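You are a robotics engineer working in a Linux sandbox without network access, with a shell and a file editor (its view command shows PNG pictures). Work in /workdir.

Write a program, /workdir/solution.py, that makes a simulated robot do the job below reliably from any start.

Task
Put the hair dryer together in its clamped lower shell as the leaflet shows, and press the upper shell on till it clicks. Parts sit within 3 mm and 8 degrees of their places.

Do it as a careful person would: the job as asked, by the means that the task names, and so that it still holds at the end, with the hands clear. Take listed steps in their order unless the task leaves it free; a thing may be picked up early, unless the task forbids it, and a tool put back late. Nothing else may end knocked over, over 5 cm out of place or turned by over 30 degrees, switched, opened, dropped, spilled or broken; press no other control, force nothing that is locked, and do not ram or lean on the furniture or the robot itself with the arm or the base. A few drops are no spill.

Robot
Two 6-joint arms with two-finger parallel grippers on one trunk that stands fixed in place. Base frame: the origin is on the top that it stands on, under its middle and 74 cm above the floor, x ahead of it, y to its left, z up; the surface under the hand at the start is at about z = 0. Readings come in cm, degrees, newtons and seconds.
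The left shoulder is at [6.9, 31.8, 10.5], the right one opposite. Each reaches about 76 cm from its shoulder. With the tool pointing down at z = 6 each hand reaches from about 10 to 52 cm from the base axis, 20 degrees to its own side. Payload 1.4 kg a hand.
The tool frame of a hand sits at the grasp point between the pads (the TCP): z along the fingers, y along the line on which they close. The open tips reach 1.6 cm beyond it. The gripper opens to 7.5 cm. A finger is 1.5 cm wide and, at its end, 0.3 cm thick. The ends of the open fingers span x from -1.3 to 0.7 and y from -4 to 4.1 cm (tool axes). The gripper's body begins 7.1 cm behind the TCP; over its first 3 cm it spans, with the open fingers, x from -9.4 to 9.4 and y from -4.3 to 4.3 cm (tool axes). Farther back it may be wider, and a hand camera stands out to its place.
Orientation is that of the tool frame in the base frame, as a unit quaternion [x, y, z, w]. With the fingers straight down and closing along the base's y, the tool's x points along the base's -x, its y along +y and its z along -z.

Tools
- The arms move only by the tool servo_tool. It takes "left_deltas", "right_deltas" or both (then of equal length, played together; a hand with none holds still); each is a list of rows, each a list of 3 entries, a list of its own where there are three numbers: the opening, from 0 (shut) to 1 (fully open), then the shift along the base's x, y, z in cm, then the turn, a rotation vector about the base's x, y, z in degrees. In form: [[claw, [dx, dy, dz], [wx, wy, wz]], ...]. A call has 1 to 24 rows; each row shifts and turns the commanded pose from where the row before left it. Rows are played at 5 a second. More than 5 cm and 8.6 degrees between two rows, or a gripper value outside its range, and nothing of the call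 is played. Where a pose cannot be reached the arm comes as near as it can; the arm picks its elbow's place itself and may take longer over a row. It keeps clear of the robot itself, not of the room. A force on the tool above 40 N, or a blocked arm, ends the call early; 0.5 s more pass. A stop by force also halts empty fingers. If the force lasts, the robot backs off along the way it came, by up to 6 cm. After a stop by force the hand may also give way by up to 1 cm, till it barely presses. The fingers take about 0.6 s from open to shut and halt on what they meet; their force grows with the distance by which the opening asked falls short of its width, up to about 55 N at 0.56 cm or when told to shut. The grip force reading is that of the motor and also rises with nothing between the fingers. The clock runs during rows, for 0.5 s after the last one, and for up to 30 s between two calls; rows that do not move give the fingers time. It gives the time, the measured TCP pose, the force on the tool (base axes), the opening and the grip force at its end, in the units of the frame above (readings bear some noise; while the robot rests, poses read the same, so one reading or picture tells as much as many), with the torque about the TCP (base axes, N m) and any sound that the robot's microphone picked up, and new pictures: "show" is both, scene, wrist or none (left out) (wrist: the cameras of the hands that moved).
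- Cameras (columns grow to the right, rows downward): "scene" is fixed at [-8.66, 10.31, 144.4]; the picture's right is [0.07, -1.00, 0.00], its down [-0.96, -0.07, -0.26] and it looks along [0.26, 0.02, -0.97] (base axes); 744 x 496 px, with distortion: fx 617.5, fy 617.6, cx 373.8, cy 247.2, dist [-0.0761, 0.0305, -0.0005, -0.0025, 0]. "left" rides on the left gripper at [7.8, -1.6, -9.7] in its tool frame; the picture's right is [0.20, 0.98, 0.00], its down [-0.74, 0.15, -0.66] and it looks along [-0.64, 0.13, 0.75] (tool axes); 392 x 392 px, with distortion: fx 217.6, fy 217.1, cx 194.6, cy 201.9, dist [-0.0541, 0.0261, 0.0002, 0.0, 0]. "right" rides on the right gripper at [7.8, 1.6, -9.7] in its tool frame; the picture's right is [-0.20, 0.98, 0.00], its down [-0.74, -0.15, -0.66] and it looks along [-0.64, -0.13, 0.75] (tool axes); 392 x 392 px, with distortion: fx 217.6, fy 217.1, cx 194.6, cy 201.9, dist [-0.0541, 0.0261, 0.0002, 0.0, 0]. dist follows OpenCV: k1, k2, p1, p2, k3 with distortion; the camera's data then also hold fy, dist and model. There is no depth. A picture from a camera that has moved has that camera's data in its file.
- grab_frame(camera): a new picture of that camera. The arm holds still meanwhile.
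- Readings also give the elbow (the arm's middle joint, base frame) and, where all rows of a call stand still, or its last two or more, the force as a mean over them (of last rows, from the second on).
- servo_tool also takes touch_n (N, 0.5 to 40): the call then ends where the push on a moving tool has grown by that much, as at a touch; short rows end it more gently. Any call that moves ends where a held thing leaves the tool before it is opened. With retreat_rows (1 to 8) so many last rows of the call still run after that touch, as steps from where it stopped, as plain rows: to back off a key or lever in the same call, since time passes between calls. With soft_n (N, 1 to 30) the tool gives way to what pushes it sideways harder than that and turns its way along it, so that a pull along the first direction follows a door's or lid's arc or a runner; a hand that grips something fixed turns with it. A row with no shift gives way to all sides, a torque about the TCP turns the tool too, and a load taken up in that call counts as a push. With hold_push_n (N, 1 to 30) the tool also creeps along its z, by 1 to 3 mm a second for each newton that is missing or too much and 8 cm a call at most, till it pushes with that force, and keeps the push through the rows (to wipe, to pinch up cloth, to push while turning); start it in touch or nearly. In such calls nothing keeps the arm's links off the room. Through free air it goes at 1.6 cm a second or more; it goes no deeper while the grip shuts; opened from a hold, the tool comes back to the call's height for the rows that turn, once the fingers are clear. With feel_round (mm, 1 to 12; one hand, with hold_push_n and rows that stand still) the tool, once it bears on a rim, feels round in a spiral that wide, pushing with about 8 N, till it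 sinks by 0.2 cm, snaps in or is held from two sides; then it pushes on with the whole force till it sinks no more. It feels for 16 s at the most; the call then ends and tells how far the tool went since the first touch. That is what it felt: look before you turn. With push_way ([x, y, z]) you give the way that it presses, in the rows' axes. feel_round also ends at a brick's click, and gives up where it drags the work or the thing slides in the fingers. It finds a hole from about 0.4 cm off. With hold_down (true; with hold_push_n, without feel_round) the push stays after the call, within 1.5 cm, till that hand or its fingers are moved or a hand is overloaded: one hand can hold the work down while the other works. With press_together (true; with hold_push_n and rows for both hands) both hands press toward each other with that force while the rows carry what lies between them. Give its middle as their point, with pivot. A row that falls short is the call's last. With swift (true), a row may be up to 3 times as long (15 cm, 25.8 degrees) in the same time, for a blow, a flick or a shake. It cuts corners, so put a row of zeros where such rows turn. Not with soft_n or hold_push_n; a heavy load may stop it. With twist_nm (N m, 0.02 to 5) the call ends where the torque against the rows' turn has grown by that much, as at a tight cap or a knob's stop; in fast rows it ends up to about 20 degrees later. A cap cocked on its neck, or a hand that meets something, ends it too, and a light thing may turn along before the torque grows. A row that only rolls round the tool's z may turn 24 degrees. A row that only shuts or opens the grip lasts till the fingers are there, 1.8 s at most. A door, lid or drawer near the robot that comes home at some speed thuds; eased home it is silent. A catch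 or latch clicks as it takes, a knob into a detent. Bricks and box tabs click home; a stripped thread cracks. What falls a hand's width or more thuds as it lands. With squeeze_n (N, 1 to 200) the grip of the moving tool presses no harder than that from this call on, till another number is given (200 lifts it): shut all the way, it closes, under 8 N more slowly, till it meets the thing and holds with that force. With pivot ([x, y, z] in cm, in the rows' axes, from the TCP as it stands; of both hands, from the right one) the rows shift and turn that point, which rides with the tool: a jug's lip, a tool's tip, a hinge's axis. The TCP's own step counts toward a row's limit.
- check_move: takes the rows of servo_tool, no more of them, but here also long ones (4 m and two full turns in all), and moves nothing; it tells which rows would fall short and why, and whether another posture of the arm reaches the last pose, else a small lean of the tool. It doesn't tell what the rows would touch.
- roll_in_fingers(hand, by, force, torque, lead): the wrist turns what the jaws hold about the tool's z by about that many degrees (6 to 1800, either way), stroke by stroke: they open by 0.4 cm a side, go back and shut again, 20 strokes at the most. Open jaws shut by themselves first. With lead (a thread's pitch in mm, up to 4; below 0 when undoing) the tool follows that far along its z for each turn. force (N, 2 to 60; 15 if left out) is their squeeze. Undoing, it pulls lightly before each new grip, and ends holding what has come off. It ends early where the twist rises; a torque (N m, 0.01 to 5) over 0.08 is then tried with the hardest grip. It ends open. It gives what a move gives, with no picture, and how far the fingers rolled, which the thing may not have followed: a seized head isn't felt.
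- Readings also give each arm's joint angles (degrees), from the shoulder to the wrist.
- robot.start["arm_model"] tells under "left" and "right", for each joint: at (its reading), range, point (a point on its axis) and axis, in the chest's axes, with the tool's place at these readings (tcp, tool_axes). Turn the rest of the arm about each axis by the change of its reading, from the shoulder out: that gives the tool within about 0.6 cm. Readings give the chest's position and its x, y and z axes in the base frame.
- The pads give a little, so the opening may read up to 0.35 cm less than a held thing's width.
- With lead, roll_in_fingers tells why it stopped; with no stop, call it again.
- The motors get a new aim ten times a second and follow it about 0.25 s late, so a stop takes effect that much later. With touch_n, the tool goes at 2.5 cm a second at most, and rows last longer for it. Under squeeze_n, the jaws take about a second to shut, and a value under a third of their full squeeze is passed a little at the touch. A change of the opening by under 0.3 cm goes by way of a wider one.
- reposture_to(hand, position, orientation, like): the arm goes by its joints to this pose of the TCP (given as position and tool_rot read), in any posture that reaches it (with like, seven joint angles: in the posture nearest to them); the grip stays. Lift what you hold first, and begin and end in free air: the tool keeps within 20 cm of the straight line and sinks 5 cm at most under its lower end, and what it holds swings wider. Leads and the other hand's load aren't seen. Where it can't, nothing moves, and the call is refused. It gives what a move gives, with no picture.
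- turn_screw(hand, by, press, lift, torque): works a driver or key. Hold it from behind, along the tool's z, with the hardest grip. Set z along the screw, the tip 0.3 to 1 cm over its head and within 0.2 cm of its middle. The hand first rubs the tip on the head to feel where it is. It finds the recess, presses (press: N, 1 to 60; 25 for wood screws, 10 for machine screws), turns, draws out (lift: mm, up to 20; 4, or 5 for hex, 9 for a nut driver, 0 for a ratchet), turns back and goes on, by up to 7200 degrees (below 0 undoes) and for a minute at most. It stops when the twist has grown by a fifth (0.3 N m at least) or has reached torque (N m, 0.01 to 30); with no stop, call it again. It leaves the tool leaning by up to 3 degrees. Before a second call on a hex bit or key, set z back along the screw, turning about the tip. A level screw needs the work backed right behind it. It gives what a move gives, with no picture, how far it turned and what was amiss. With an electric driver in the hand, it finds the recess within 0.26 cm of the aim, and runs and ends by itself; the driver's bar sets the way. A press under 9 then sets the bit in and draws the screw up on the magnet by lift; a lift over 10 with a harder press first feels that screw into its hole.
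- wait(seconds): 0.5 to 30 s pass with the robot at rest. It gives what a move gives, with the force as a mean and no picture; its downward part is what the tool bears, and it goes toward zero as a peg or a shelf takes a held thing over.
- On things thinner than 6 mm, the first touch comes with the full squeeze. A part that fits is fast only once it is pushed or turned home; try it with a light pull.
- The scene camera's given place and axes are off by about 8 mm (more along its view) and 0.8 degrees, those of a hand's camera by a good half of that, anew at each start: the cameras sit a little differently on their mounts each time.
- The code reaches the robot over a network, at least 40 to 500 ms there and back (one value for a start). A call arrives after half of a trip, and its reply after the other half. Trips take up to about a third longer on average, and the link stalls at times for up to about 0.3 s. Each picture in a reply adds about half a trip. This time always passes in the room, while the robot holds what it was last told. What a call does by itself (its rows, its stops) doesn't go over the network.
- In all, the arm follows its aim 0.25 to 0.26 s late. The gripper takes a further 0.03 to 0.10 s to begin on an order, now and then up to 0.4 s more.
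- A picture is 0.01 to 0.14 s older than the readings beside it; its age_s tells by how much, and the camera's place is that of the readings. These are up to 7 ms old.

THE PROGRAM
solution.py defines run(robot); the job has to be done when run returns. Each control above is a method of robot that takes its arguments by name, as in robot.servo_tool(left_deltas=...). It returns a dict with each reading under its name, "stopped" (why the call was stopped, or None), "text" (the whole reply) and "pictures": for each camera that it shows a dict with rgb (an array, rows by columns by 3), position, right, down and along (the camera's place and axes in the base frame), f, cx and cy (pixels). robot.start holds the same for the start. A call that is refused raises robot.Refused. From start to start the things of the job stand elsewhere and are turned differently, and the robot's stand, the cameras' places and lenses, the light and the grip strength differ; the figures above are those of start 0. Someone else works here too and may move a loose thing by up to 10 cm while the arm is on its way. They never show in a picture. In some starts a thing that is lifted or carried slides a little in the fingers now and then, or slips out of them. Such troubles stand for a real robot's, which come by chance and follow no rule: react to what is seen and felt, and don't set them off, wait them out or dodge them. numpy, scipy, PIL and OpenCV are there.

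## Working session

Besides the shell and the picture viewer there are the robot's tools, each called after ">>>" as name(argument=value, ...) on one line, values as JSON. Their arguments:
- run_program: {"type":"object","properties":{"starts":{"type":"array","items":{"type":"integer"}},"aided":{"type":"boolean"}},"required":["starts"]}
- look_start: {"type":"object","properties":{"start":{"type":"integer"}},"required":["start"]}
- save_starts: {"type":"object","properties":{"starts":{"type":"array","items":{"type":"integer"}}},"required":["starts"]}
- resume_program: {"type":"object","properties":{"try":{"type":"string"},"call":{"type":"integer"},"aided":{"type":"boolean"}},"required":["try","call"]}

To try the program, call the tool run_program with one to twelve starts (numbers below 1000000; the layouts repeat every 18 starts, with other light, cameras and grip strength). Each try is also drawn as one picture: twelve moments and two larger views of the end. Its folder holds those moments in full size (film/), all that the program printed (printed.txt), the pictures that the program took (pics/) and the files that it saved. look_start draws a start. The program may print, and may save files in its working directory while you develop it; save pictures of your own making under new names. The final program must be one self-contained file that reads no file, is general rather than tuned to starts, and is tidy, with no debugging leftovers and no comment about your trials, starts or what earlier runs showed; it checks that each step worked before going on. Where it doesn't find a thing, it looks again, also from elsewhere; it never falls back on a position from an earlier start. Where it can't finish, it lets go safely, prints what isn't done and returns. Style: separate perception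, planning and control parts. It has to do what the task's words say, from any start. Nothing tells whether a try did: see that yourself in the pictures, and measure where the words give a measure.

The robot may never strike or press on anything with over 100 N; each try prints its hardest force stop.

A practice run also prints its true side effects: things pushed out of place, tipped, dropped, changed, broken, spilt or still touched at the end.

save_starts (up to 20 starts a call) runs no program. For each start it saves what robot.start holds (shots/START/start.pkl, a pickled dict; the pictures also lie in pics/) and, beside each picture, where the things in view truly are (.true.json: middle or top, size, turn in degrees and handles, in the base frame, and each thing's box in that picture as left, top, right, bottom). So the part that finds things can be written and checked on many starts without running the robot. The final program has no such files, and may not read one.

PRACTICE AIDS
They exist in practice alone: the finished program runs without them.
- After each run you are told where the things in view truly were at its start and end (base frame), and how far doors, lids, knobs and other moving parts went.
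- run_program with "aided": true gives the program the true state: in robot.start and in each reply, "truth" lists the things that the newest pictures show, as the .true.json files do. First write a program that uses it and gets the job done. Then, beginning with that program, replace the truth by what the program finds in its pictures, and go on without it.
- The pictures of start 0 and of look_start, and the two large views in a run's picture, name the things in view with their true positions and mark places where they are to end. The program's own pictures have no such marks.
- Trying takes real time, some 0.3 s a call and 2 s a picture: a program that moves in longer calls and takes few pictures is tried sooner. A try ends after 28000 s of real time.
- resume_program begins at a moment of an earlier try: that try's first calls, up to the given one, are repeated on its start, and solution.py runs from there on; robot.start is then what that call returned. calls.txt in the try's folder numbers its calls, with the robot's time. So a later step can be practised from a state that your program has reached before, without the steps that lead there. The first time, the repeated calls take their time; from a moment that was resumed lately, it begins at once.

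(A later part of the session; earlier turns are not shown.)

```bash
cd /workdir && cat src/30_vision.py
```

```text
# ======================================================================================================================
# Perception: pictures, and fitting a shape to a picture
# ======================================================================================================================

GLARE = 250     # from here on a colour is cut off


class Lens:
    def __init__(self, data):
        self.focal = np.array([data['f'], data.get('fy', data['f'])])
        self.centre = np.array([data['cx'], data['cy']])
        self.distortion = np.array(data.get('dist', np.zeros(5)), float)
        self.size = np.array(data['rgb'].shape[1::-1])

    def _bend(self, x):
        k1, k2, p1, p2, k3 = self.distortion
        r2 = np.minimum((x * x).sum(-1, keepdims=True), 2.5)
        xy = 2 * x[..., :1] * x[..., 1:]
        return x * (1 + r2 * (k1 + r2 * (k2 + r2 * k3))) + xy * [p1, p2] + (r2 + 2 * x * x) * [p2, p1]

    def project(self, points):
        return self._bend(points[..., :2] / np.maximum(points[..., 2:], .01)) * self.focal + self.centre

    def rays(self, uv):
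        goal = x = (uv - self.centre) / self.focal
        for _ in range(5):
            x = x + goal - self._bend(x)
        return np.concatenate([x, np.ones_like(x[..., :1])], -1)

    def inside(self, uv, border=2):
        return ((uv >= border) & (uv <= self.size - 1 - border)).all(-1)

    def slopes(self, T, points):
        """Change of the points' pixels (n, 2, 6) with a twist of their frame T."""
        P = apply(T, points)
        g = np.eye(2) * (self.focal / P[:, 2:])[:, None]
        g = np.concatenate([g, -g @ P[:, :2, None] / P[:, 2:, None]], -1) @ T[:3, :3]
        return np.concatenate([g, np.cross(points[:, None], g)], -1)


def sample(image, uv):
    uv = uv.astype(np.float32)
    return cv2.remap(image, uv[..., 0], uv[..., 1], cv2.INTER_LINEAR, borderMode=cv2.BORDER_REPLICATE)


def tone_of(rgb):
    log = np.log(rgb + 12)
    return np.stack([log.mean(-1), log[..., 0] - log[..., 1], log[..., 1] - log[..., 2]], -1)


def colour_of(tone):
    log = tone[..., 1:2] * [1, 0, 0] - tone[..., 2:] * [0, 0, 1]
    return np.exp(log - log.mean(-1, keepdims=True) + tone[..., :1]) - 12


def table_tone(rgb, earlier=None):
    """The table's tone in a picture. The blue plates tell where to look for it, and what it is where it is glaring."""
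    colours = cv2.blur(rgb.astype(np.float32), (3, 3))[::3, ::3].reshape(-1, 3)
    glaring = colours.max(1) > GLARE
    tones = tone_of(colours[~glaring])
    tone = tone_of(PAINT_RGB[PAINT['table']]) if earlier is None else earlier
    blue = tones[(length(tones[:, 1:] - tone[1:] + .33) < .16) & (tones[:, 0] > 4.3)]
    if len(blue) > 200:
        tone = np.r_[np.percentile(blue[:, 0], 60) + .5, np.median(blue[:, 1:], 0) + .335]
    for _ in range(3):
        alike = tones[(length(tones[:, 1:] - tone[1:]) < .035) & (tones[:, 0] > 4.6)]
        if len(alike) > 500:
            tone = np.r_[tone[0] if glaring.sum() > len(alike) / 2 else np.percentile(alike[:, 0], 60), np.median(alike[:, 1:], 0)]
    return tone


class Picture:
    """A picture, the table's tone in it, and what is known of where it was taken."""

    def __init__(self, camera, data, table):
        self.camera, self.lens, self.raw, self.table = camera, Lens(data), data['rgb'], table
        self.pose = self.posture = self.gripper = None
        self.cover = np.full(self.raw.shape[:2], np.inf, np.float32)

    @cached_property
    def palette(self):
        """The colour of each paint in full light."""
        return colour_of(tone_of(PAINT_RGB) - tone_of(PAINT_RGB[PAINT['table']]) + self.table)

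    @cached_property
    def paints(self):
        """For each paint, how likely each pixel is to show it, from 0 to 255."""
        tones, odds = tone_of(cv2.GaussianBlur(self.raw.astype(np.float32), (0, 0), .6)), []
        for mean, spread in np.array(list(TONES.values())):
            lit = mean + self.table + np.outer([-.8, 0, .8], [spread[0], 0, 0])
            spread = (spread * [.75, 1, 1]).astype(np.float32)
            odds.append(sum((1 + np.square((tones - tone) / spread).sum(-1) / 8) ** -5.5 / (3 * spread.prod())
                            for tone in tone_of(np.minimum(colour_of(lit), 255)).astype(np.float32)))
        return np.tensordot(255 * PAINT_TONES, odds / (np.sum(odds, 0) + .5), 1).astype(np.uint8)

    def cover_with_balls(self, centres, radii):
        """Note how near the robot is in each pixel."""
        P = apply(inv(self.pose), centres)
        for k in np.argsort(-P[:, 2]):
            if P[k, 2] > 1.5 * radii[k] and length(P[k, :2]) < 2 * P[k, 2]:
                radius = 1.1 * self.lens.focal[0] * radii[k] * length(P[k]) / P[k, 2] ** 2 + 2
                cv2.circle(self.cover, self.lens.project(P[k]).astype(int), int(radius), float(P[k, 2]), -1)

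    def silhouette(self, solids, margin):
        """Mask of solids that are given in the camera's frame."""
        mask = np.zeros(self.cover.shape, np.uint8)
        for vertices, faces, _ in solids:
            uv = np.clip(self.lens.project(vertices), -3000, 3000).round().astype(np.int32)
            for face in faces[(vertices[faces, 2] > .5).all(1)]:
                cv2.fillConvexPoly(mask, uv[face], 1)
        return cv2.dilate(mask, np.ones((2 * margin + 1,) * 2, np.uint8)) > 0

    def shows(self, points):
        """Which points of the camera's frame are in the picture and not behind an arm."""
        uv = self.lens.project(points)
        column, row = np.moveaxis(np.clip(uv, 0, self.lens.size - 1).astype(int), -1, 0)
        return self.lens.inside(uv, 3) & (points[..., 2] > 2) & (points[..., 2] < self.cover[row, column])


def cast(rays, bodies, up):
    """Depth, body number, paint and light of what each ray (z = 1) meets. Bodies are (mesh, pose in the camera)."""
    triangles, marks = [], []
    for k, (mesh, T) in enumerate(bodies):
        corners, normals = apply(T, mesh.vertices)[mesh.faces], mesh.normals @ T[:3, :3].T
        front = ((normals * corners[:, 0]).sum(1) < -1e-4) & (corners[..., 2].max(1) > .5)
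        triangles.append(corners[front])
        marks.append(np.c_[np.full(front.sum(), k), mesh.paints[front], .6 + .4 * np.clip(normals[front] @ up, -.4, 1)])
    triangles, marks = np.concatenate(triangles), np.concatenate(marks)
    flat = triangles[..., :2] / np.maximum(triangles[..., 2:], 1e-3)
    low, high = flat.min(1), flat.max(1)
    inverse = inv(triangles.swapaxes(1, 2)).astype(np.float32)

    depth, met = np.full(len(rays), np.inf), np.tile([-1., PAINT['table'], 1.], (len(rays), 1))
    tile = np.floor(rays[:, :2] / .16) @ [1, 1000]
    for group in (np.flatnonzero(tile == k) for k in np.unique(tile)):
        near = np.flatnonzero(((low <= rays[group, :2].max(0)) & (high >= rays[group, :2].min(0))).all(1))
        if len(near):
            weights = inverse[near] @ rays[group].T.astype(np.float32)
            nearness = np.where(weights.min(1) >= -1e-6, weights.sum(1), 0)
            hit = nearness.max(0) > 0
            depth[group[hit]], met[group[hit]] = 1 / nearness.max(0)[hit], marks[near[nearness.argmax(0)[hit]]]
    return depth, met[:, 0].astype(int), met[:, 1].astype(int), met[:, 2]


def thinned(items, limit):
    return items[np.linspace(0, len(items) - 1, min(limit, len(items))).astype(int)]


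class Outline:
    """The points on a mesh's edges that a picture should show, with what lies `gap` pixels to either side."""

    def __init__(self, picture, mesh, T, others, gap, limit):
        self.picture = picture
        front = ((mesh.points - inv(T)[:3, 3])[:, None] * mesh.normals[mesh.sides]).sum(-1) < 0
        edge = (front[:, 0] != front[:, 1]) | mesh.sharp & front[:, 0]
        chosen = thinned(np.flatnonzero(edge & picture.shows(apply(T, mesh.points))), limit)
        self.points, self.runs = mesh.points[chosen], mesh.runs[chosen]
        P, (uv, normal, span) = apply(T, self.points), self.place(T)
        rays = np.concatenate([P / P[:, 2:], *(picture.lens.rays(uv + side * gap * normal) for side in (1, -1))])
        met = cast(rays, [(mesh, T), *others], picture.pose[2, :3])
        depth, owner, paint, light = (values.reshape(3, -1) for values in met)
        seen = ~((owner > 0) & (depth < P[:, 2] - .15)).any(0) & (depth[0] > P[:, 2] - .06) & (span > .4)
        self.points, self.runs, self.weight = self.points[seen], self.runs[seen], np.minimum(span[seen] / 3, 1.5)
        self.own, self.paint, self.light = owner[1:, seen] == 0, paint[1:, seen], light[1:, seen]

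    def place(self, T):
        """Pixel, normal and length in pixels of each piece of edge."""
        uv = self.picture.lens.project(apply(T, self.points))
        run = (self.picture.lens.project(apply(T, self.points + .05 * self.runs)) - uv) / .05
        return uv, unit(run[:, ::-1] * [1, -1]), length(run)

    def match(self, T, reach):
        """For each point: where the picture has such an edge, its normal, the trust in it and the most that can be."""
        uv, normal, _ = self.place(T)
        offsets = np.arange(-reach - 1, reach + 1.01, .5)
        across = uv[:, None] + offsets[:, None] * normal[:, None]
        rgb, gain = self.picture.raw.astype(np.float32), np.exp(5.25 - min(self.picture.table[0], 5.4))
        profile = sum(sample(rgb, across + k * normal[:, None, ::-1] * [1, -1]) for k in (-.8, .8)) / 2
        painted = np.minimum(self.picture.palette[self.paint] * self.light[..., None], 255)
        sides = np.where(self.own[..., None], painted, [profile[:, -1], profile[:, 0]])
        step, slope = gain * (sides[0] - sides[1]), gain * (profile[:, 2:] - profile[:, :-2])
        alike = (unit(slope - .5 * slope.mean(-1, keepdims=True)) * unit(step - .5 * step.mean(-1, keepdims=True))[:, None]).sum(-1)
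        strength = length(slope)
        before, peak, after = strength[:, :-2], strength[:, 1:-1], strength[:, 2:]
        clear = np.clip(peak / (.25 * length(step)[:, None] + 1e-6), 0, 1.5) * np.clip(alike[:, 1:-1] / .4 - .4, 0, 1)
        merit = (peak >= before) * (peak > after) * (peak > 3) * clear * np.exp(-.5 * (offsets[2:-2] / reach) ** 2)
        best = np.arange(len(uv)), merit.argmax(1)
        bulge = np.minimum(before[best] - 2 * peak[best] + after[best], -1e-6)
        found = offsets[2:-2][best[1]] + np.clip(.25 * (before[best] - after[best]) / bulge, -.5, .5)
        due = self.weight * (length(step) > 14) * self.own.any(0)
        trust = due * (merit[best] > .15) * np.minimum(peak[best] / 14, 1) * np.minimum(2 * clear[best], 1)
        return uv + found[:, None] * normal, normal, trust, due


class Stencil:
    """Probes that a mesh's paints should fill, on its faces and inside its outline, and should not fill outside it."""

    def __init__(self, picture, mesh, T, others):
        self.picture, self.T = picture, T
        middle = apply(T, mesh.middle)
        radius = picture.lens.focal[0] * mesh.radius / max(middle[2], mesh.radius)
        self.gap = np.clip(radius / 10, 1.2, 3.5)
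        outline = Outline(picture, mesh, T, others, self.gap, 500)
        uv, normal, _ = outline.place(T)
        differ = (PAINT_TONES[outline.paint[0]] * PAINT_TONES[outline.paint[1]]).sum(1) == 0
        side, k = np.nonzero(outline.own & (differ | ~outline.own[::-1]))
        self.size = outline.weight[k].sum()
        if len(k) < 10:
            self.size = 0
            return
        side, k = thinned(side, 120), thinned(k, 120)
        inward, weight = self.gap * normal[k] * (1 - 2 * side[:, None]), .6 * outline.weight[k] / outline.weight[k].sum()

        mesh_uv = grid(*(np.linspace(low, high, 15)[1:-1] for low, high in zip(uv.min(0), uv.max(0))))
        rays = picture.lens.rays(mesh_uv)
        depth, owner, paint, _ = cast(rays, [(mesh, T), *others], picture.pose[2, :3])
        on = np.flatnonzero(owner == 0)
        on = on[picture.shows(rays[on] * depth[on, None])]
        self.points = np.concatenate([outline.points[k]] * 2 + [apply(inv(T), rays[on] * depth[on, None])])
        self.uv = np.concatenate([uv[k] + inward, uv[k] - inward, mesh_uv[on]])
        self.paint = np.concatenate([outline.paint[side, k]] * 2 + [paint[on]])
        self.weight = np.r_[weight, -weight, np.full(len(on), .4 / max(len(on), 1))]

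    def scores(self, uv):
        column, row = (np.clip(uv[..., k] + .5, 0, self.picture.lens.size[k] - 1).astype(int) for k in (0, 1))
        return self.picture.paints[self.paint, row, column] @ (self.weight / 255).astype(np.float32)

    def search(self, spread, rng):
        """Score and pose of the best place within a covariance, and how many pixels away that is."""
        slopes = self.picture.lens.slopes(self.T, self.points).astype(np.float32)
        values, vectors = np.linalg.eigh(spread)
        root = vectors * np.sqrt(np.maximum(values, 0))
        pixels = (slopes @ root).reshape(-1, 6).astype(np.float32)
        values, vectors = np.linalg.eigh(pixels.T @ pixels / len(self.uv))
        count = int(np.clip(8 * np.sqrt(1 + values / self.gap ** 2).prod(), 100, 5000))
        tries = np.vstack([np.zeros(6), 1.2 * rng.normal(size=(count, 6))])
        for width in (1., .7, .45, .25, None):
            moves = (tries.astype(np.float32) @ pixels.T).reshape(len(tries), -1, 2)
            scores = self.scores(self.uv.astype(np.float32) + moves)
            order = np.argsort(.004 * np.square(tries).sum(1) - scores)
            if width:
                noise = rng.normal(size=(240, 6)) / np.sqrt(2 + 3 * values / (width * self.gap) ** 2) @ vectors.T
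                tries = np.vstack([tries[order[:8]], np.tile(tries[order[:8]], (30, 1)) + noise])
        best = order[0]
        return scores[best], self.T @ twist(root @ tries[best]), length(moves[best]).mean()


@dataclass
class Fit:
    T: np.ndarray            # the mesh's pose in the camera
    information: np.ndarray  # what the picture alone says about a twist of that pose ...
    pull: np.ndarray         # ... and where it would take it
    colours: float           # how well the colours agree, up to 1
    edges: float             # share of the expected edges that are there
    size: float              # how much outline is in view
    quality: float = 0.      # both agreements against those of a good picture


def fit_edges(picture, mesh, others, T, prior, spread, reaches=(3, 2, 1.5, 1.5)):
    """Draw a pose T onto the picture's edges, against a prior pose with that covariance."""
    for k, reach in enumerate(reaches):
        if k % 2 == 0:
            outline = Outline(picture, mesh, T, others, 1.1, 2500)
            if len(outline.points) < 10:
                return None
        goal, normal, trust, due = outline.match(T, reach)
        scale = max(.5, reach / 3.3)
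        for _ in range(3):
            miss = ((goal - picture.lens.project(apply(T, outline.points))) * normal).sum(1)
            weight = trust / (scale ** 2 + miss ** 2) * min(1, 2 / np.sqrt(trust.sum() + 1e-9))
            J = (picture.lens.slopes(T, outline.points) * normal[..., None]).sum(1)
            information, pull = J.T @ (J * weight[:, None]), J.T @ (weight * miss)
            change = np.linalg.solve(spread @ information + np.eye(6), spread @ pull + untwist(inv(T) @ prior))
            T, miss, pull = T @ twist(change), miss - J @ change, pull - information @ change
    stencil = Stencil(picture, mesh, T, others)
    edges = np.minimum(1.5 * trust, due)[abs(miss) < .8].sum() / (due.sum() + 1e-9)
    return Fit(T, information, pull, stencil.scores(stencil.uv) if stencil.size else 0., edges, due.sum())


def fit_colours(picture, mesh, others, T, spread, rng):
    """Score and pose of the best match of a mesh's colours near T."""
    score = -1.
    for share in (1., .15):
        stencil = Stencil(picture, mesh, T, others)
        if not stencil.size:
            break
        score, T, pixels = stencil.search(share * spread, rng)
        if pixels < 3 * stencil.gap:
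            break
    return score, T


# ======================================================================================================================
# Perception: the filter over arms, cameras and things
# ======================================================================================================================

def camera_pose(data):
    return pose(Rotation.from_matrix(np.transpose([data['right'], data['down'], data['along']])), data['position'])


def read_pose(reply, hand):
    return pose(Rotation.from_quat(reply[f'{hand}_tool_rot']), reply[f'{hand}_position'])


def covariance(T, sigmas, held=False):
    """Covariance of a twist of T, from spreads in cm and degrees along its parent's axes and, as a seventh, about its
    own y. A held thing turns about the tool's origin, any other about its own."""
    root = adjoint(inv(T if held else shift(*-T[:3, 3]) @ T)) * np.multiply(sigmas[:6], [1, 1, 1, DEG, DEG, DEG])
    return root @ root.T + np.diag([0, 0, 0, 0, np.radians(sum(sigmas[6:])) ** 2, 0])


@dataclass
class Posture:
    """An arm's joint readings, the way each joint last moved, and the torque of gravity on it."""
    q: np.ndarray
    way: np.ndarray
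    load: np.ndarray


class Belief:
    """Extended Kalman filter. A joint is off from its reading by an offset, sag, play and a passing slack."""
    SLACK = .09

    def __init__(self, start):
        self.x, self.P = np.zeros(0), np.zeros((0, 0))
        self.index, self.origin, self.holder, self.posture = {}, {}, {}, {}
        for hand in HANDS:
            for term, sigmas in (('offset', [2.] * 6), ('sag', [0, .12, .15, .6, .6, .6]), ('play', [.15] * 6),
                                 ('slack', [self.SLACK] * 6), ('stand', [.2, .2, .3])):
                self._reset((hand, term), np.diag(np.square(sigmas)))
            mount = inv(read_pose(start, hand)) @ camera_pose(start['pictures'][hand])
            self.put((hand, 'mount'), mount, [.5, .5, .5, .6, .6, .6])
        self.put('scene', camera_pose(start['pictures']['scene']), [.8, .8, 1.2, .7, .7, .7])

    def _reset(self, key, spread):
        if key not in self.index:
            self.index[key] = np.arange(len(spread)) + len(self.x)
            self.x, self.P = np.pad(self.x, (0, len(spread))), np.pad(self.P, (0, len(spread)))
        at = self.index[key]
        self.x[at], self.P[at], self.P[:, at] = 0, 0, 0
        self.P[np.ix_(at, at)] = spread

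    def put(self, key, T, sigmas, holder=None):
        """Start afresh with a body at T, on the table or in a hand."""
        self._reset(key, covariance(T, sigmas, holder))
        self.origin[key], self.holder[key] = T, holder

    def spread(self, key, sigmas):
        return covariance(self.local(key), sigmas, self.holder[key])

    def loosen(self, key, sigmas):
        """Allow for a body having moved by about that much along its parent's axes."""
        self.P[np.ix_(self.index[key], self.index[key])] += self.spread(key, sigmas)

    def read(self, hand, q):
        old = self.posture.get(hand)
        way = np.clip(old.way + (q - old.q) / .25, -1, 1) if old else np.zeros(6)
        self.assume(hand, Posture(q, way, gravity_torques(hand, q)))

    def assume(self, hand, posture):
        change = abs(posture.q - self.posture.get(hand, posture).q)
        at, kept = self.index[hand, 'slack'], np.exp(-change / 6 - change.max() / 30)
        self.x[at] *= kept
        self.P[at] *= kept[:, None]
        self.P[:, at] *= kept
        self.P[at, at] += self.SLACK ** 2 * (1 - kept ** 2)
        self.posture[hand] = posture

    def _value(self, key, x):
        return (self.x if x is None else x)[..., self.index[key]]

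    def joint_error(self, hand, load, x=None):
        offset, sag, play, slack = (self._value((hand, term), x) for term in ('offset', 'sag', 'play', 'slack'))
        return offset + sag * load + play * self.posture[hand].way + slack

    def joints(self, hand, x=None):
        return self.posture[hand].q + self.joint_error(hand, self.posture[hand].load, x)

    def tool(self, hand, x=None):
        return shift(*np.moveaxis(self._value((hand, 'stand'), x), -1, 0)) @ tool_pose(hand, self.joints(hand, x))

    def readings_for(self, hand, T):
        """The joint readings at which the tool truly is at T."""
        q = joint_angles(hand, shift(*-self._value((hand, 'stand'), None)) @ T)
        return q - self.joint_error(hand, gravity_torques(hand, q))

    def local(self, key, x=None):
        return self.origin[key] @ twist(self._value(key, x))

    def body(self, key, x=None):
        return self.tool(self.holder[key], x) @ self.local(key, x) if self.holder[key] else self.local(key, x)

    def camera(self, name, x=None):
        return self.tool(name, x) @ self.local((name, 'mount'), x) if name in HANDS else self.local(name, x)

    def linearise(self, relation):
        """A pose that depends on the state, and the change of its twist with the state."""
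        T = relation(self.x)
        return T, untwist(inv(T) @ relation(self.x + 1e-4 * np.eye(len(self.x)))).T * 1e4

    def predict(self, relation):
        T, G = self.linearise(relation)
        return T, G @ self.P @ G.T

    def absorb(self, relation, T, information, pull=np.zeros(6)):
        """Take in a measurement of such a pose."""
        before = self.x
        for _ in range(2):
            predicted, G = self.linearise(relation)
            gain = self.P @ G.T @ inv(np.eye(6) + information @ G @ self.P @ G.T)
            self.x = before + gain @ (pull - information @ (untwist(inv(T) @ predicted) - G @ (self.x - before)))
        self.P = self.P - gain @ information @ G @ self.P
        self.P = (self.P + self.P.T) / 2

    def hand_over(self, key, holder):
        """From now on a body moves with that hand, or with none."""
        T, G = self.linearise(lambda x: inv(self.tool(holder, x)) @ self.body(key, x) if holder else self.body(key, x))
        change = np.eye(len(self.x))
        change[self.index[key]] = G
        self.P, self.x[self.index[key]] = change @ self.P @ change.T, 0
        self.origin[key], self.holder[key] = T, holder
```

```bash
cd /workdir && cat src/40_world.py
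```

```text
# ======================================================================================================================
# Perception: finding things and keeping track of them
# ======================================================================================================================

def rated_fit(picture, thing, others, T, prior, spread):
    fit = fit_edges(picture, thing.mesh, others, T, prior, spread)
    if fit:
        fit.quality = np.sqrt(max(fit.colours, 0) * fit.edges) / thing.clarity
    return fit


def top_probes(thing, rest):
    """Points, paints and weights that tell a thing from above: its upper faces, and a rim where it is not."""
    corners = apply(rest, thing.mesh.vertices)
    step = np.clip(thing.mesh.radius / 25, .2, .6)
    xs, ys = (np.arange(low - 2, high + 2, step) for low, high in zip(corners.min(0)[:2], corners.max(0)[:2]))
    xy, height = grid(xs, ys), 2000.
    rays = np.c_[xy * [-1, 1] / height, np.ones(len(xy))]
    depth, owner, paint, _ = cast(rays, [(thing.mesh, inv(shift(z=height) @ DOWN) @ rest)], np.array([0, 0, -1]))
    away, nearest = distance_transform_edt((owner < 0).reshape(len(xs), -1), step, return_indices=True)
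    away, nearest = away.ravel(), (nearest[0] * len(ys) + nearest[1]).ravel()
    groups = [np.flatnonzero((owner == 0) & (paint == k)) for k in np.unique(paint[owner == 0])]
    shares = np.sqrt([len(group) for group in groups])
    groups = [thinned(group, 1 + int(130 * share / shares.sum())) for group, share in zip(groups, shares)]
    inside, rim = np.concatenate(groups), thinned(np.flatnonzero((away > 1.1) & (away < 1.9)), 60)
    chosen = np.r_[inside, rim]
    weights = np.r_[np.full(len(inside), 1 / len(inside)), np.full(len(rim), -.8 / len(rim))]
    return np.c_[xy[chosen], height - depth[nearest[chosen]]], paint[nearest[chosen]], weights


class TopView:
    """Pictures laid over one another on level planes. Masked pixels are left out."""
    CELL, PAD = .5, 64
    XS, YS = np.arange(-16, 100, CELL), np.arange(-70, 90, CELL)
    CELLS = grid(XS, YS).reshape(len(XS), len(YS), 2)
    LEVELS = np.array([.3, 1.8, 3.2, 4.6, 6.5, 10, 14, 18, 22])

    def __init__(self, pictures, masks):
        self.pictures, self.masks, self.layers = pictures, masks, {}

    def layer(self, level):
        """For each paint, its share in each cell; and how well each cell has been seen."""
        if level not in self.layers:
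            cells = np.insert(self.CELLS, 2, self.LEVELS[level], -1)
            total, seen = np.zeros((len(PAINTS), *cells.shape[:2]), np.float32), np.zeros(cells.shape[:2], np.float32)
            for picture, mask in zip(self.pictures, self.masks):
                P = apply(inv(picture.pose), cells)
                uv = picture.lens.project(P).astype(np.float32)
                fineness = picture.lens.focal[0] * (picture.pose[2, 3] - cells[..., 2]) / np.square(P).sum(-1)
                weight = picture.shows(P) * (sample(mask.astype(np.uint8), uv) == 0) * np.clip(fineness, 0, 8) ** 2
                total += np.array([sample(paint, uv) for paint in picture.paints]) * weight.astype(np.float32)
                seen += weight
            self.layers[level] = (total / (seen + .3)).astype(np.uint8), seen
        return self.layers[level]

    def share(self, paint):
        return self.layer(0)[0][PAINT[paint]] / 255

    def spots(self, level, paint, size):
        """A paint's share without the areas that are wider than that."""
        shares, seen = self.layer(level)
        areas = np.where(seen > .5, shares[paint] / (1 - .3 / (seen + .31)), 255).astype(np.float32)
        areas = cv2.morphologyEx(areas, cv2.MORPH_OPEN, np.ones((int(max(size, 8) / self.CELL) | 1,) * 2, np.uint8))
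        return np.maximum(shares[paint] - areas, 0)

    def matches(self, thing, rest, allowed, count):
        """The places where a thing matches best: (score, pose), the best first."""
        points, paints, weights = top_probes(thing, rest)
        levels = abs(points[:, 2:] - self.LEVELS).argmin(1)
        maps = {key: np.pad(self.spots(*key, 2.4 * thing.mesh.radius), self.PAD) for key in set(zip(levels, paints))}
        yaws = np.linspace(0, 360, int(np.clip(4 * thing.mesh.radius, 8, 60)), endpoint=False)
        best, best_yaw = np.full(allowed.shape, -1, np.float32), np.zeros(allowed.shape)
        for yaw in yaws:
            score = np.zeros_like(best)
            offsets = np.round(apply(rz(yaw), points)[:, :2] / self.CELL).astype(int) + self.PAD
            for (i, j), level, paint, weight in zip(offsets, levels, paints, weights):
                cv2.scaleAdd(maps[level, paint][i:i + len(self.XS), j:j + len(self.YS)], weight / 255, score, score)
            best_yaw[score > best] = yaw
            best = np.maximum(best, score)
        best, found = np.where(allowed, best, -1), []
        for _ in range(count):
            at = np.unravel_index(best.argmax(), best.shape)
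            found.append((float(best[at]), shift(*self.CELLS[at]) @ rz(best_yaw[at]) @ rest))
            best[length(self.CELLS - self.CELLS[at]) < max(3, thing.mesh.radius / 2)] = -1
        return found


class World:
    """What the robot knows: the filter, the things in it, the top view and the room that is free of walls."""
    GOOD, SURE = .6, .85       # qualities of a fit that is believed, and of one that ends a search

    def __init__(self, start):
        self.belief, self.rng = Belief(start), np.random.default_rng(0)
        self.known, self.survey, self.overview, self.inland = [], [], None, None
        self.opening, self.widths, self.tones = {}, {}, {}
        self.read(start)
        self.footing = np.vstack([self.balls(hand)[0][:, :2] for hand in HANDS] + [[(-35, -38), (-35, 38)]])
        self.walls = ConvexHull(self.footing).equations

    def read(self, reply):
        for hand in HANDS:
            self.belief.read(hand, joint_angles(hand, read_pose(reply, hand)))
            self.opening[hand] = reply[f'{hand}_opening']

    def pose(self, thing):
        return self.belief.body(thing.name)

    def put(self, thing, T, sigmas, holder=None):
        self.belief.put(thing.name, T, sigmas, holder)
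        if thing not in self.known:
            self.known.append(thing)

    def forget(self, thing):
        self.known = [other for other in self.known if other is not thing]

    def tie(self, thing, anchor, offset, sigmas):
        """Put a thing at about that offset from another."""
        self.put(thing, self.pose(anchor) @ offset, [9, 9, 9, 30, 30, 30])
        self.belief.absorb(lambda x: inv(self.belief.body(anchor.name, x)) @ self.belief.body(thing.name, x),
                           offset, inv(covariance(offset, sigmas)))

    def holder(self, thing):
        return self.belief.holder[thing.name] if thing in self.known else None

    def in_dryer(self, part):
        return inv(self.pose(LOWER_SHELL)) @ self.pose(part)

    def held(self, hand):
        return next((thing for thing in self.known if self.belief.holder[thing.name] == hand), None)

    def blocks(self, but=()):
        return STAND + [block.placed(self.pose(thing)) for thing in self.known
                        if thing not in but and not self.belief.holder[thing.name] for block in thing.blocks]

    def balls(self, hand):
        return robot_balls(hand, self.belief.joints(hand), self.opening[hand])

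    def support(self, xy, radius):
        """Height of the table or of the plate that lies on it there, and whether that is all even."""
        point = np.r_[xy, TRAY_Z / 2]
        if min(block.distance(np.r_[xy, 4.]) for block in self.blocks(but=PARTS)) < radius / 2:
            return PLATE_Z, False
        for thing, z in ((LOWER_SHELL, PLATE_Z), (RACK, TRAY_Z)):
            if thing in self.known:
                plate = thing.blocks[0].placed(self.pose(thing))
                beyond = (abs(apply(inv(plate.T), point)) - plate.half)[:2].max()
                if beyond < radius:
                    return z * (beyond < 0), beyond < -radius
        near = length(TopView.CELLS - xy)
        ring = (near > radius / 2) & (near < radius + 1.5)
        blue, table = (self.overview.share(paint)[ring].sum() + 1e-6 for paint in ('blue', 'table'))
        return TRAY_Z * (blue > table), min(blue, table) < .15 * max(blue, table)

    # ---- pictures

    def picture(self, camera, data):
        self.tones[camera] = table_tone(data['rgb'], self.tones.get(camera))
        picture = Picture(camera, data, self.tones[camera])
        picture.pose = self.belief.camera(camera)
        sets = [POST_BALLS.T[:3].T, POST_BALLS[:, 3]], *([values[:ARM_BALL_COUNT if hand == camera else None]
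                                                          for values in self.balls(hand)] for hand in HANDS)
        picture.cover_with_balls(*map(np.concatenate, zip(*sets)))
        if camera in HANDS:
            picture.posture, picture.gripper = self.belief.posture[camera], gripper_mesh(camera, self.opening[camera])
        return picture

    @contextmanager
    def at(self, picture):
        """Go back to the posture in which a picture was taken."""
        now = self.belief.posture.get(picture.camera)
        if now:
            self.belief.assume(picture.camera, picture.posture)
        picture.pose = self.belief.camera(picture.camera)
        yield
        picture.pose = self.belief.camera(picture.camera)
        if now:
            self.belief.assume(picture.camera, now)

    def bodies(self, picture, but=None):
        """Meshes and poses, in the camera's frame, of all that may hide something in a picture."""
        bodies = [(thing.mesh, inv(picture.pose) @ self.pose(thing)) for thing in self.known if thing is not but]
        if picture.gripper:
            bodies.append((picture.gripper, inv(self.belief.local((picture.camera, 'mount')))))
        return bodies

    def beside(self, picture, thing, T):
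        """Those of the bodies that lie in the same direction as a thing at T."""
        def cone(mesh, at):
            middle = apply(at, mesh.middle)
            return unit(middle), np.arcsin(mesh.radius / length(middle)) if length(middle) > mesh.radius else np.pi
        axis, angle = cone(thing.mesh, T)
        return [body for body in self.bodies(picture, thing)
                if np.arccos(np.clip(cone(*body)[0] @ axis, -1, 1)) < angle + cone(*body)[1] + .1]

    def top_view(self, pictures, but=()):
        """The top view without the robot's hands and the known things. Plates stay in it, as things may lie on them."""
        masks = []
        for picture in pictures:
            with self.at(picture):
                shown = [thing.mesh for thing in but]
                solids = [solid for mesh, T in self.bodies(picture) if mesh not in shown for solid in moved(T, *mesh.solids)
                          if solid[2] != PAINT['blue']]
                masks.append(picture.silhouette(solids, 4) | (picture.raw.min(-1) > GLARE))
        return TopView(pictures, masks)

    def map_room(self):
        """Bring the top view up to date. There is no wall where there is table."""
        self.overview = self.top_view(self.survey, but=PARTS)
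        table = (self.overview.share('table') > .6).astype(np.uint8)
        table = cv2.morphologyEx(table, cv2.MORPH_OPEN, cv2.getStructuringElement(cv2.MORPH_ELLIPSE, (11, 11))) > 0
        self.walls = ConvexHull(np.vstack([self.footing, TopView.CELLS[table]])).equations
        edges = ConvexHull(np.vstack([[(3, -40), (3, 40), (10, 0)], TopView.CELLS[table]])).equations
        self.inland = -(TopView.CELLS @ edges[:, :2].T + edges[:, 2]).max(-1)

    def wall_distance(self, points):
        return -(points[..., :2] @ self.walls[:, :2].T + self.walls[:, 2]).max(-1)

    # ---- fitting

    def calibrate(self, picture):
        """Find how a hand's camera sits from the fingers in its picture."""
        def relation(x):
            return inv(self.belief.local((picture.camera, 'mount'), x))
        T, spread = self.belief.predict(relation)
        fit = fit_edges(picture, picture.gripper, [], fit_colours(picture, picture.gripper, [], T, spread, self.rng)[1], T, spread)
        if fit and fit.edges > .5:
            self.belief.absorb(relation, fit.T, fit.information, fit.pull)
        return bool(fit and fit.edges > .5)

    def relation(self, picture, thing):
        return lambda x: inv(self.belief.camera(picture.camera, x)) @ self.belief.body(thing.name, x)

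    def fit(self, picture, thing, T, spread):
        others = self.beside(picture, thing, T)
        return rated_fit(picture, thing, others, fit_colours(picture, thing.mesh, others, T, spread, self.rng)[1], T, spread)

    def track(self, picture, thing, leeway=None):
        """Refine a known thing's pose from a picture. With a leeway, also try whether it has moved by that much."""
        with self.at(picture):
            relation = self.relation(picture, thing)
            T, spread = self.belief.predict(relation)
            fit = self.fit(picture, thing, T, spread)
            if leeway:
                wide = self.fit(picture, thing, T, spread + self.belief.spread(thing.name, leeway))
                if wide and wide.quality > max(self.GOOD, (fit.quality if fit else 0) + .06):
                    self.belief.loosen(thing.name, leeway)
                    fit = wide
            if not fit or fit.quality < self.GOOD or fit.size < 8:
                return None
            self.belief.absorb(relation, fit.T, fit.information, fit.pull)
            return fit

    def guesses(self, picture, thing, poses, sigmas, count):
        """Quality and base pose of the best fits from some poses, the best first."""
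        trials = []
        with self.at(picture):
            camera, doubt = self.belief.predict(partial(self.belief.camera, picture.camera))
            for T in poses:
                seen = inv(camera) @ T
                carry = adjoint(inv(seen))
                spread, others = covariance(T, sigmas) + carry @ doubt @ carry.T, self.beside(picture, thing, seen)
                trials.append((*fit_colours(picture, thing.mesh, others, seen, spread, self.rng), seen, spread, others))
            fits = [rated_fit(picture, thing, others, found, seen, spread)
                    for _, found, seen, spread, others in sorted(trials, key=lambda trial: -trial[0])[:count]]
        return sorted([(fit.quality, camera @ fit.T, fit) for fit in fits if fit and fit.size > 8], key=lambda guess: -guess[0])

    def adopt(self, picture, thing, T, fit, sigmas):
        self.put(thing, T, sigmas)
        with self.at(picture):
            self.belief.absorb(self.relation(picture, thing), fit.T, fit.information, fit.pull)

    def best_pictures(self, pictures, thing, T):
        """Those of the pictures that show a thing at T, the best first."""
        merits = []
        for picture in pictures:
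            P = apply(inv(picture.pose) @ T, thinned(thing.mesh.points, 100))
            shown = picture.shows(P) & (P[:, 1] < (0 if picture.gripper else np.inf))
            merits.append(shown.mean() ** 2 * picture.lens.focal[0] / length(P).mean())
        return [pictures[k] for k in np.argsort(merits)[::-1] if merits[k] > 1]

    def locate_fixed(self, thing, likeness=None, hints=()):
        """Find the fixture, the rack or the leaflet in the survey."""
        likeness, found = likeness or thing, []
        matches = self.top_view(self.survey).matches(likeness, shift(), np.ones(TopView.CELLS.shape[:2], bool), 3)
        for T in [T for _, T in matches] + list(hints):
            for picture in self.best_pictures(self.survey, thing, T)[:2]:
                found += [(*guess, picture) for guess in self.guesses(picture, likeness, [T], [2, 2, .03, .05, .05, 4], 1)]
        if found:
            quality, T, fit, picture = max(found, key=lambda guess: guess[0])
            if quality > self.GOOD:
                self.adopt(picture, thing, upright(T, 0.), fit, [4, 4, .03, .05, .05, 6])

    def study_survey(self):
        """Find the fixed things that are still missing, and with them the room."""
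        if LOWER_SHELL not in self.known:
            self.locate_fixed(LOWER_SHELL)
        if RACK not in self.known:
            self.locate_fixed(RACK, FULL_RACK)
            for part in DISC_PARTS * (RACK in self.known):
                self.tie(part, RACK, DISCS[part.name][0], [.1, .1, .05, 2, .1, 1])
        if LEAFLET not in self.known:
            behind = [upright(self.pose(LOWER_SHELL), 0) @ shift(11, y) for y in (-4, 0, 4) if LOWER_SHELL in self.known]
            self.locate_fixed(LEAFLET, hints=behind)
        self.map_room()

    def candidates(self, part, pictures, near=None):
        """Places where a loose part may lie, by all the pictures together and by the last one alone."""
        cells, fixed = np.insert(TopView.CELLS, 2, .3, -1), [block.placed(self.pose(LEAFLET)) for block in LEAFLET.blocks
                                                              if LEAFLET in self.known]
        allowed = np.min([block.distance(cells) for block in STAND + fixed] + [self.inland], 0) > min(part.mesh.radius / 2, 3)
        if near is not None:
            allowed &= length(TopView.CELLS - near[:2]) < 13 + part.mesh.radius / 2
        places = []
        for group in [pictures] + [pictures[-1:]] * (len(pictures) > 1):
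            matches = self.top_view(group).matches(part, part.rests[0], allowed, 3)
            places += [part.middle(T) for score, T in matches if score > max(.1, .6 * matches[0][0])]
        places += [] if near is None else [near]
        return [place for k, place in enumerate(places) if all(length(place - earlier) > 1.2 for earlier in places[:k])]

    def identify(self, pictures, part, xy, rests):
        """The best guess at how a part lies at about that place: its quality in all the pictures, its pose, its fit to
        the first picture and the spreads to go with it."""
        z, even = self.support(xy, min(part.mesh.radius, 2.5))
        doubt = [.05, 1, 1] if even else [.3, 6, 6]
        poses = [shift(*(xy - part.middle(rz(yaw) @ rest)[:2]), z) @ rz(yaw) @ rest
                 for rest in rests for yaw in np.arange(0, 180 if part.reversible else 360, 30)]
        best = (0., )
        for quality, T, fit in self.guesses(pictures[0], part, poses, [.6, .6, *doubt, 12, 12 * part.round], 5)[:3]:
            others = [self.guesses(picture, part, [T], [.3, .3, .2, 1, 1, 3], 1) for picture in pictures[1:]]
            quality = np.mean([quality] + [guess[0][0] if guess else quality - .15 for guess in others])
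            if quality > best[0]:
                start = min(poses, key=lambda pose: length(difference(pose, T)[3:]))
                start = shift(*(T - start)[:2, 3]) @ start
                best = quality, start, fit, [4, 4, *doubt, 30, 15 * part.round]
        return best

    def recognise(self, part, pictures, near=None):
        """Look for a loose part in some pictures and take it in. Gives the quality of the find, or 0."""
        self.forget(part)
        places, best, views = self.candidates(part, pictures, near), (self.GOOD, ), None
        for rests, handicap in ((part.rests[:1], 0.), (part.rests[1:], .04)):
            for place in places if rests and best[0] < self.SURE + .1 else ():
                chosen = self.best_pictures(pictures, part, shift(*place - part.mesh.middle))[:2]
                quality, *guess = self.identify(chosen, part, place[:2], rests) if chosen else (0., )
                if quality - handicap > best[0]:
                    best, views = (quality - handicap, *guess), chosen
        if views is None:
            return 0.
        self.adopt(views[0], part, *best[1:])
        for picture in views[1:]:
            self.track(picture, part)
        return best[0]
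```

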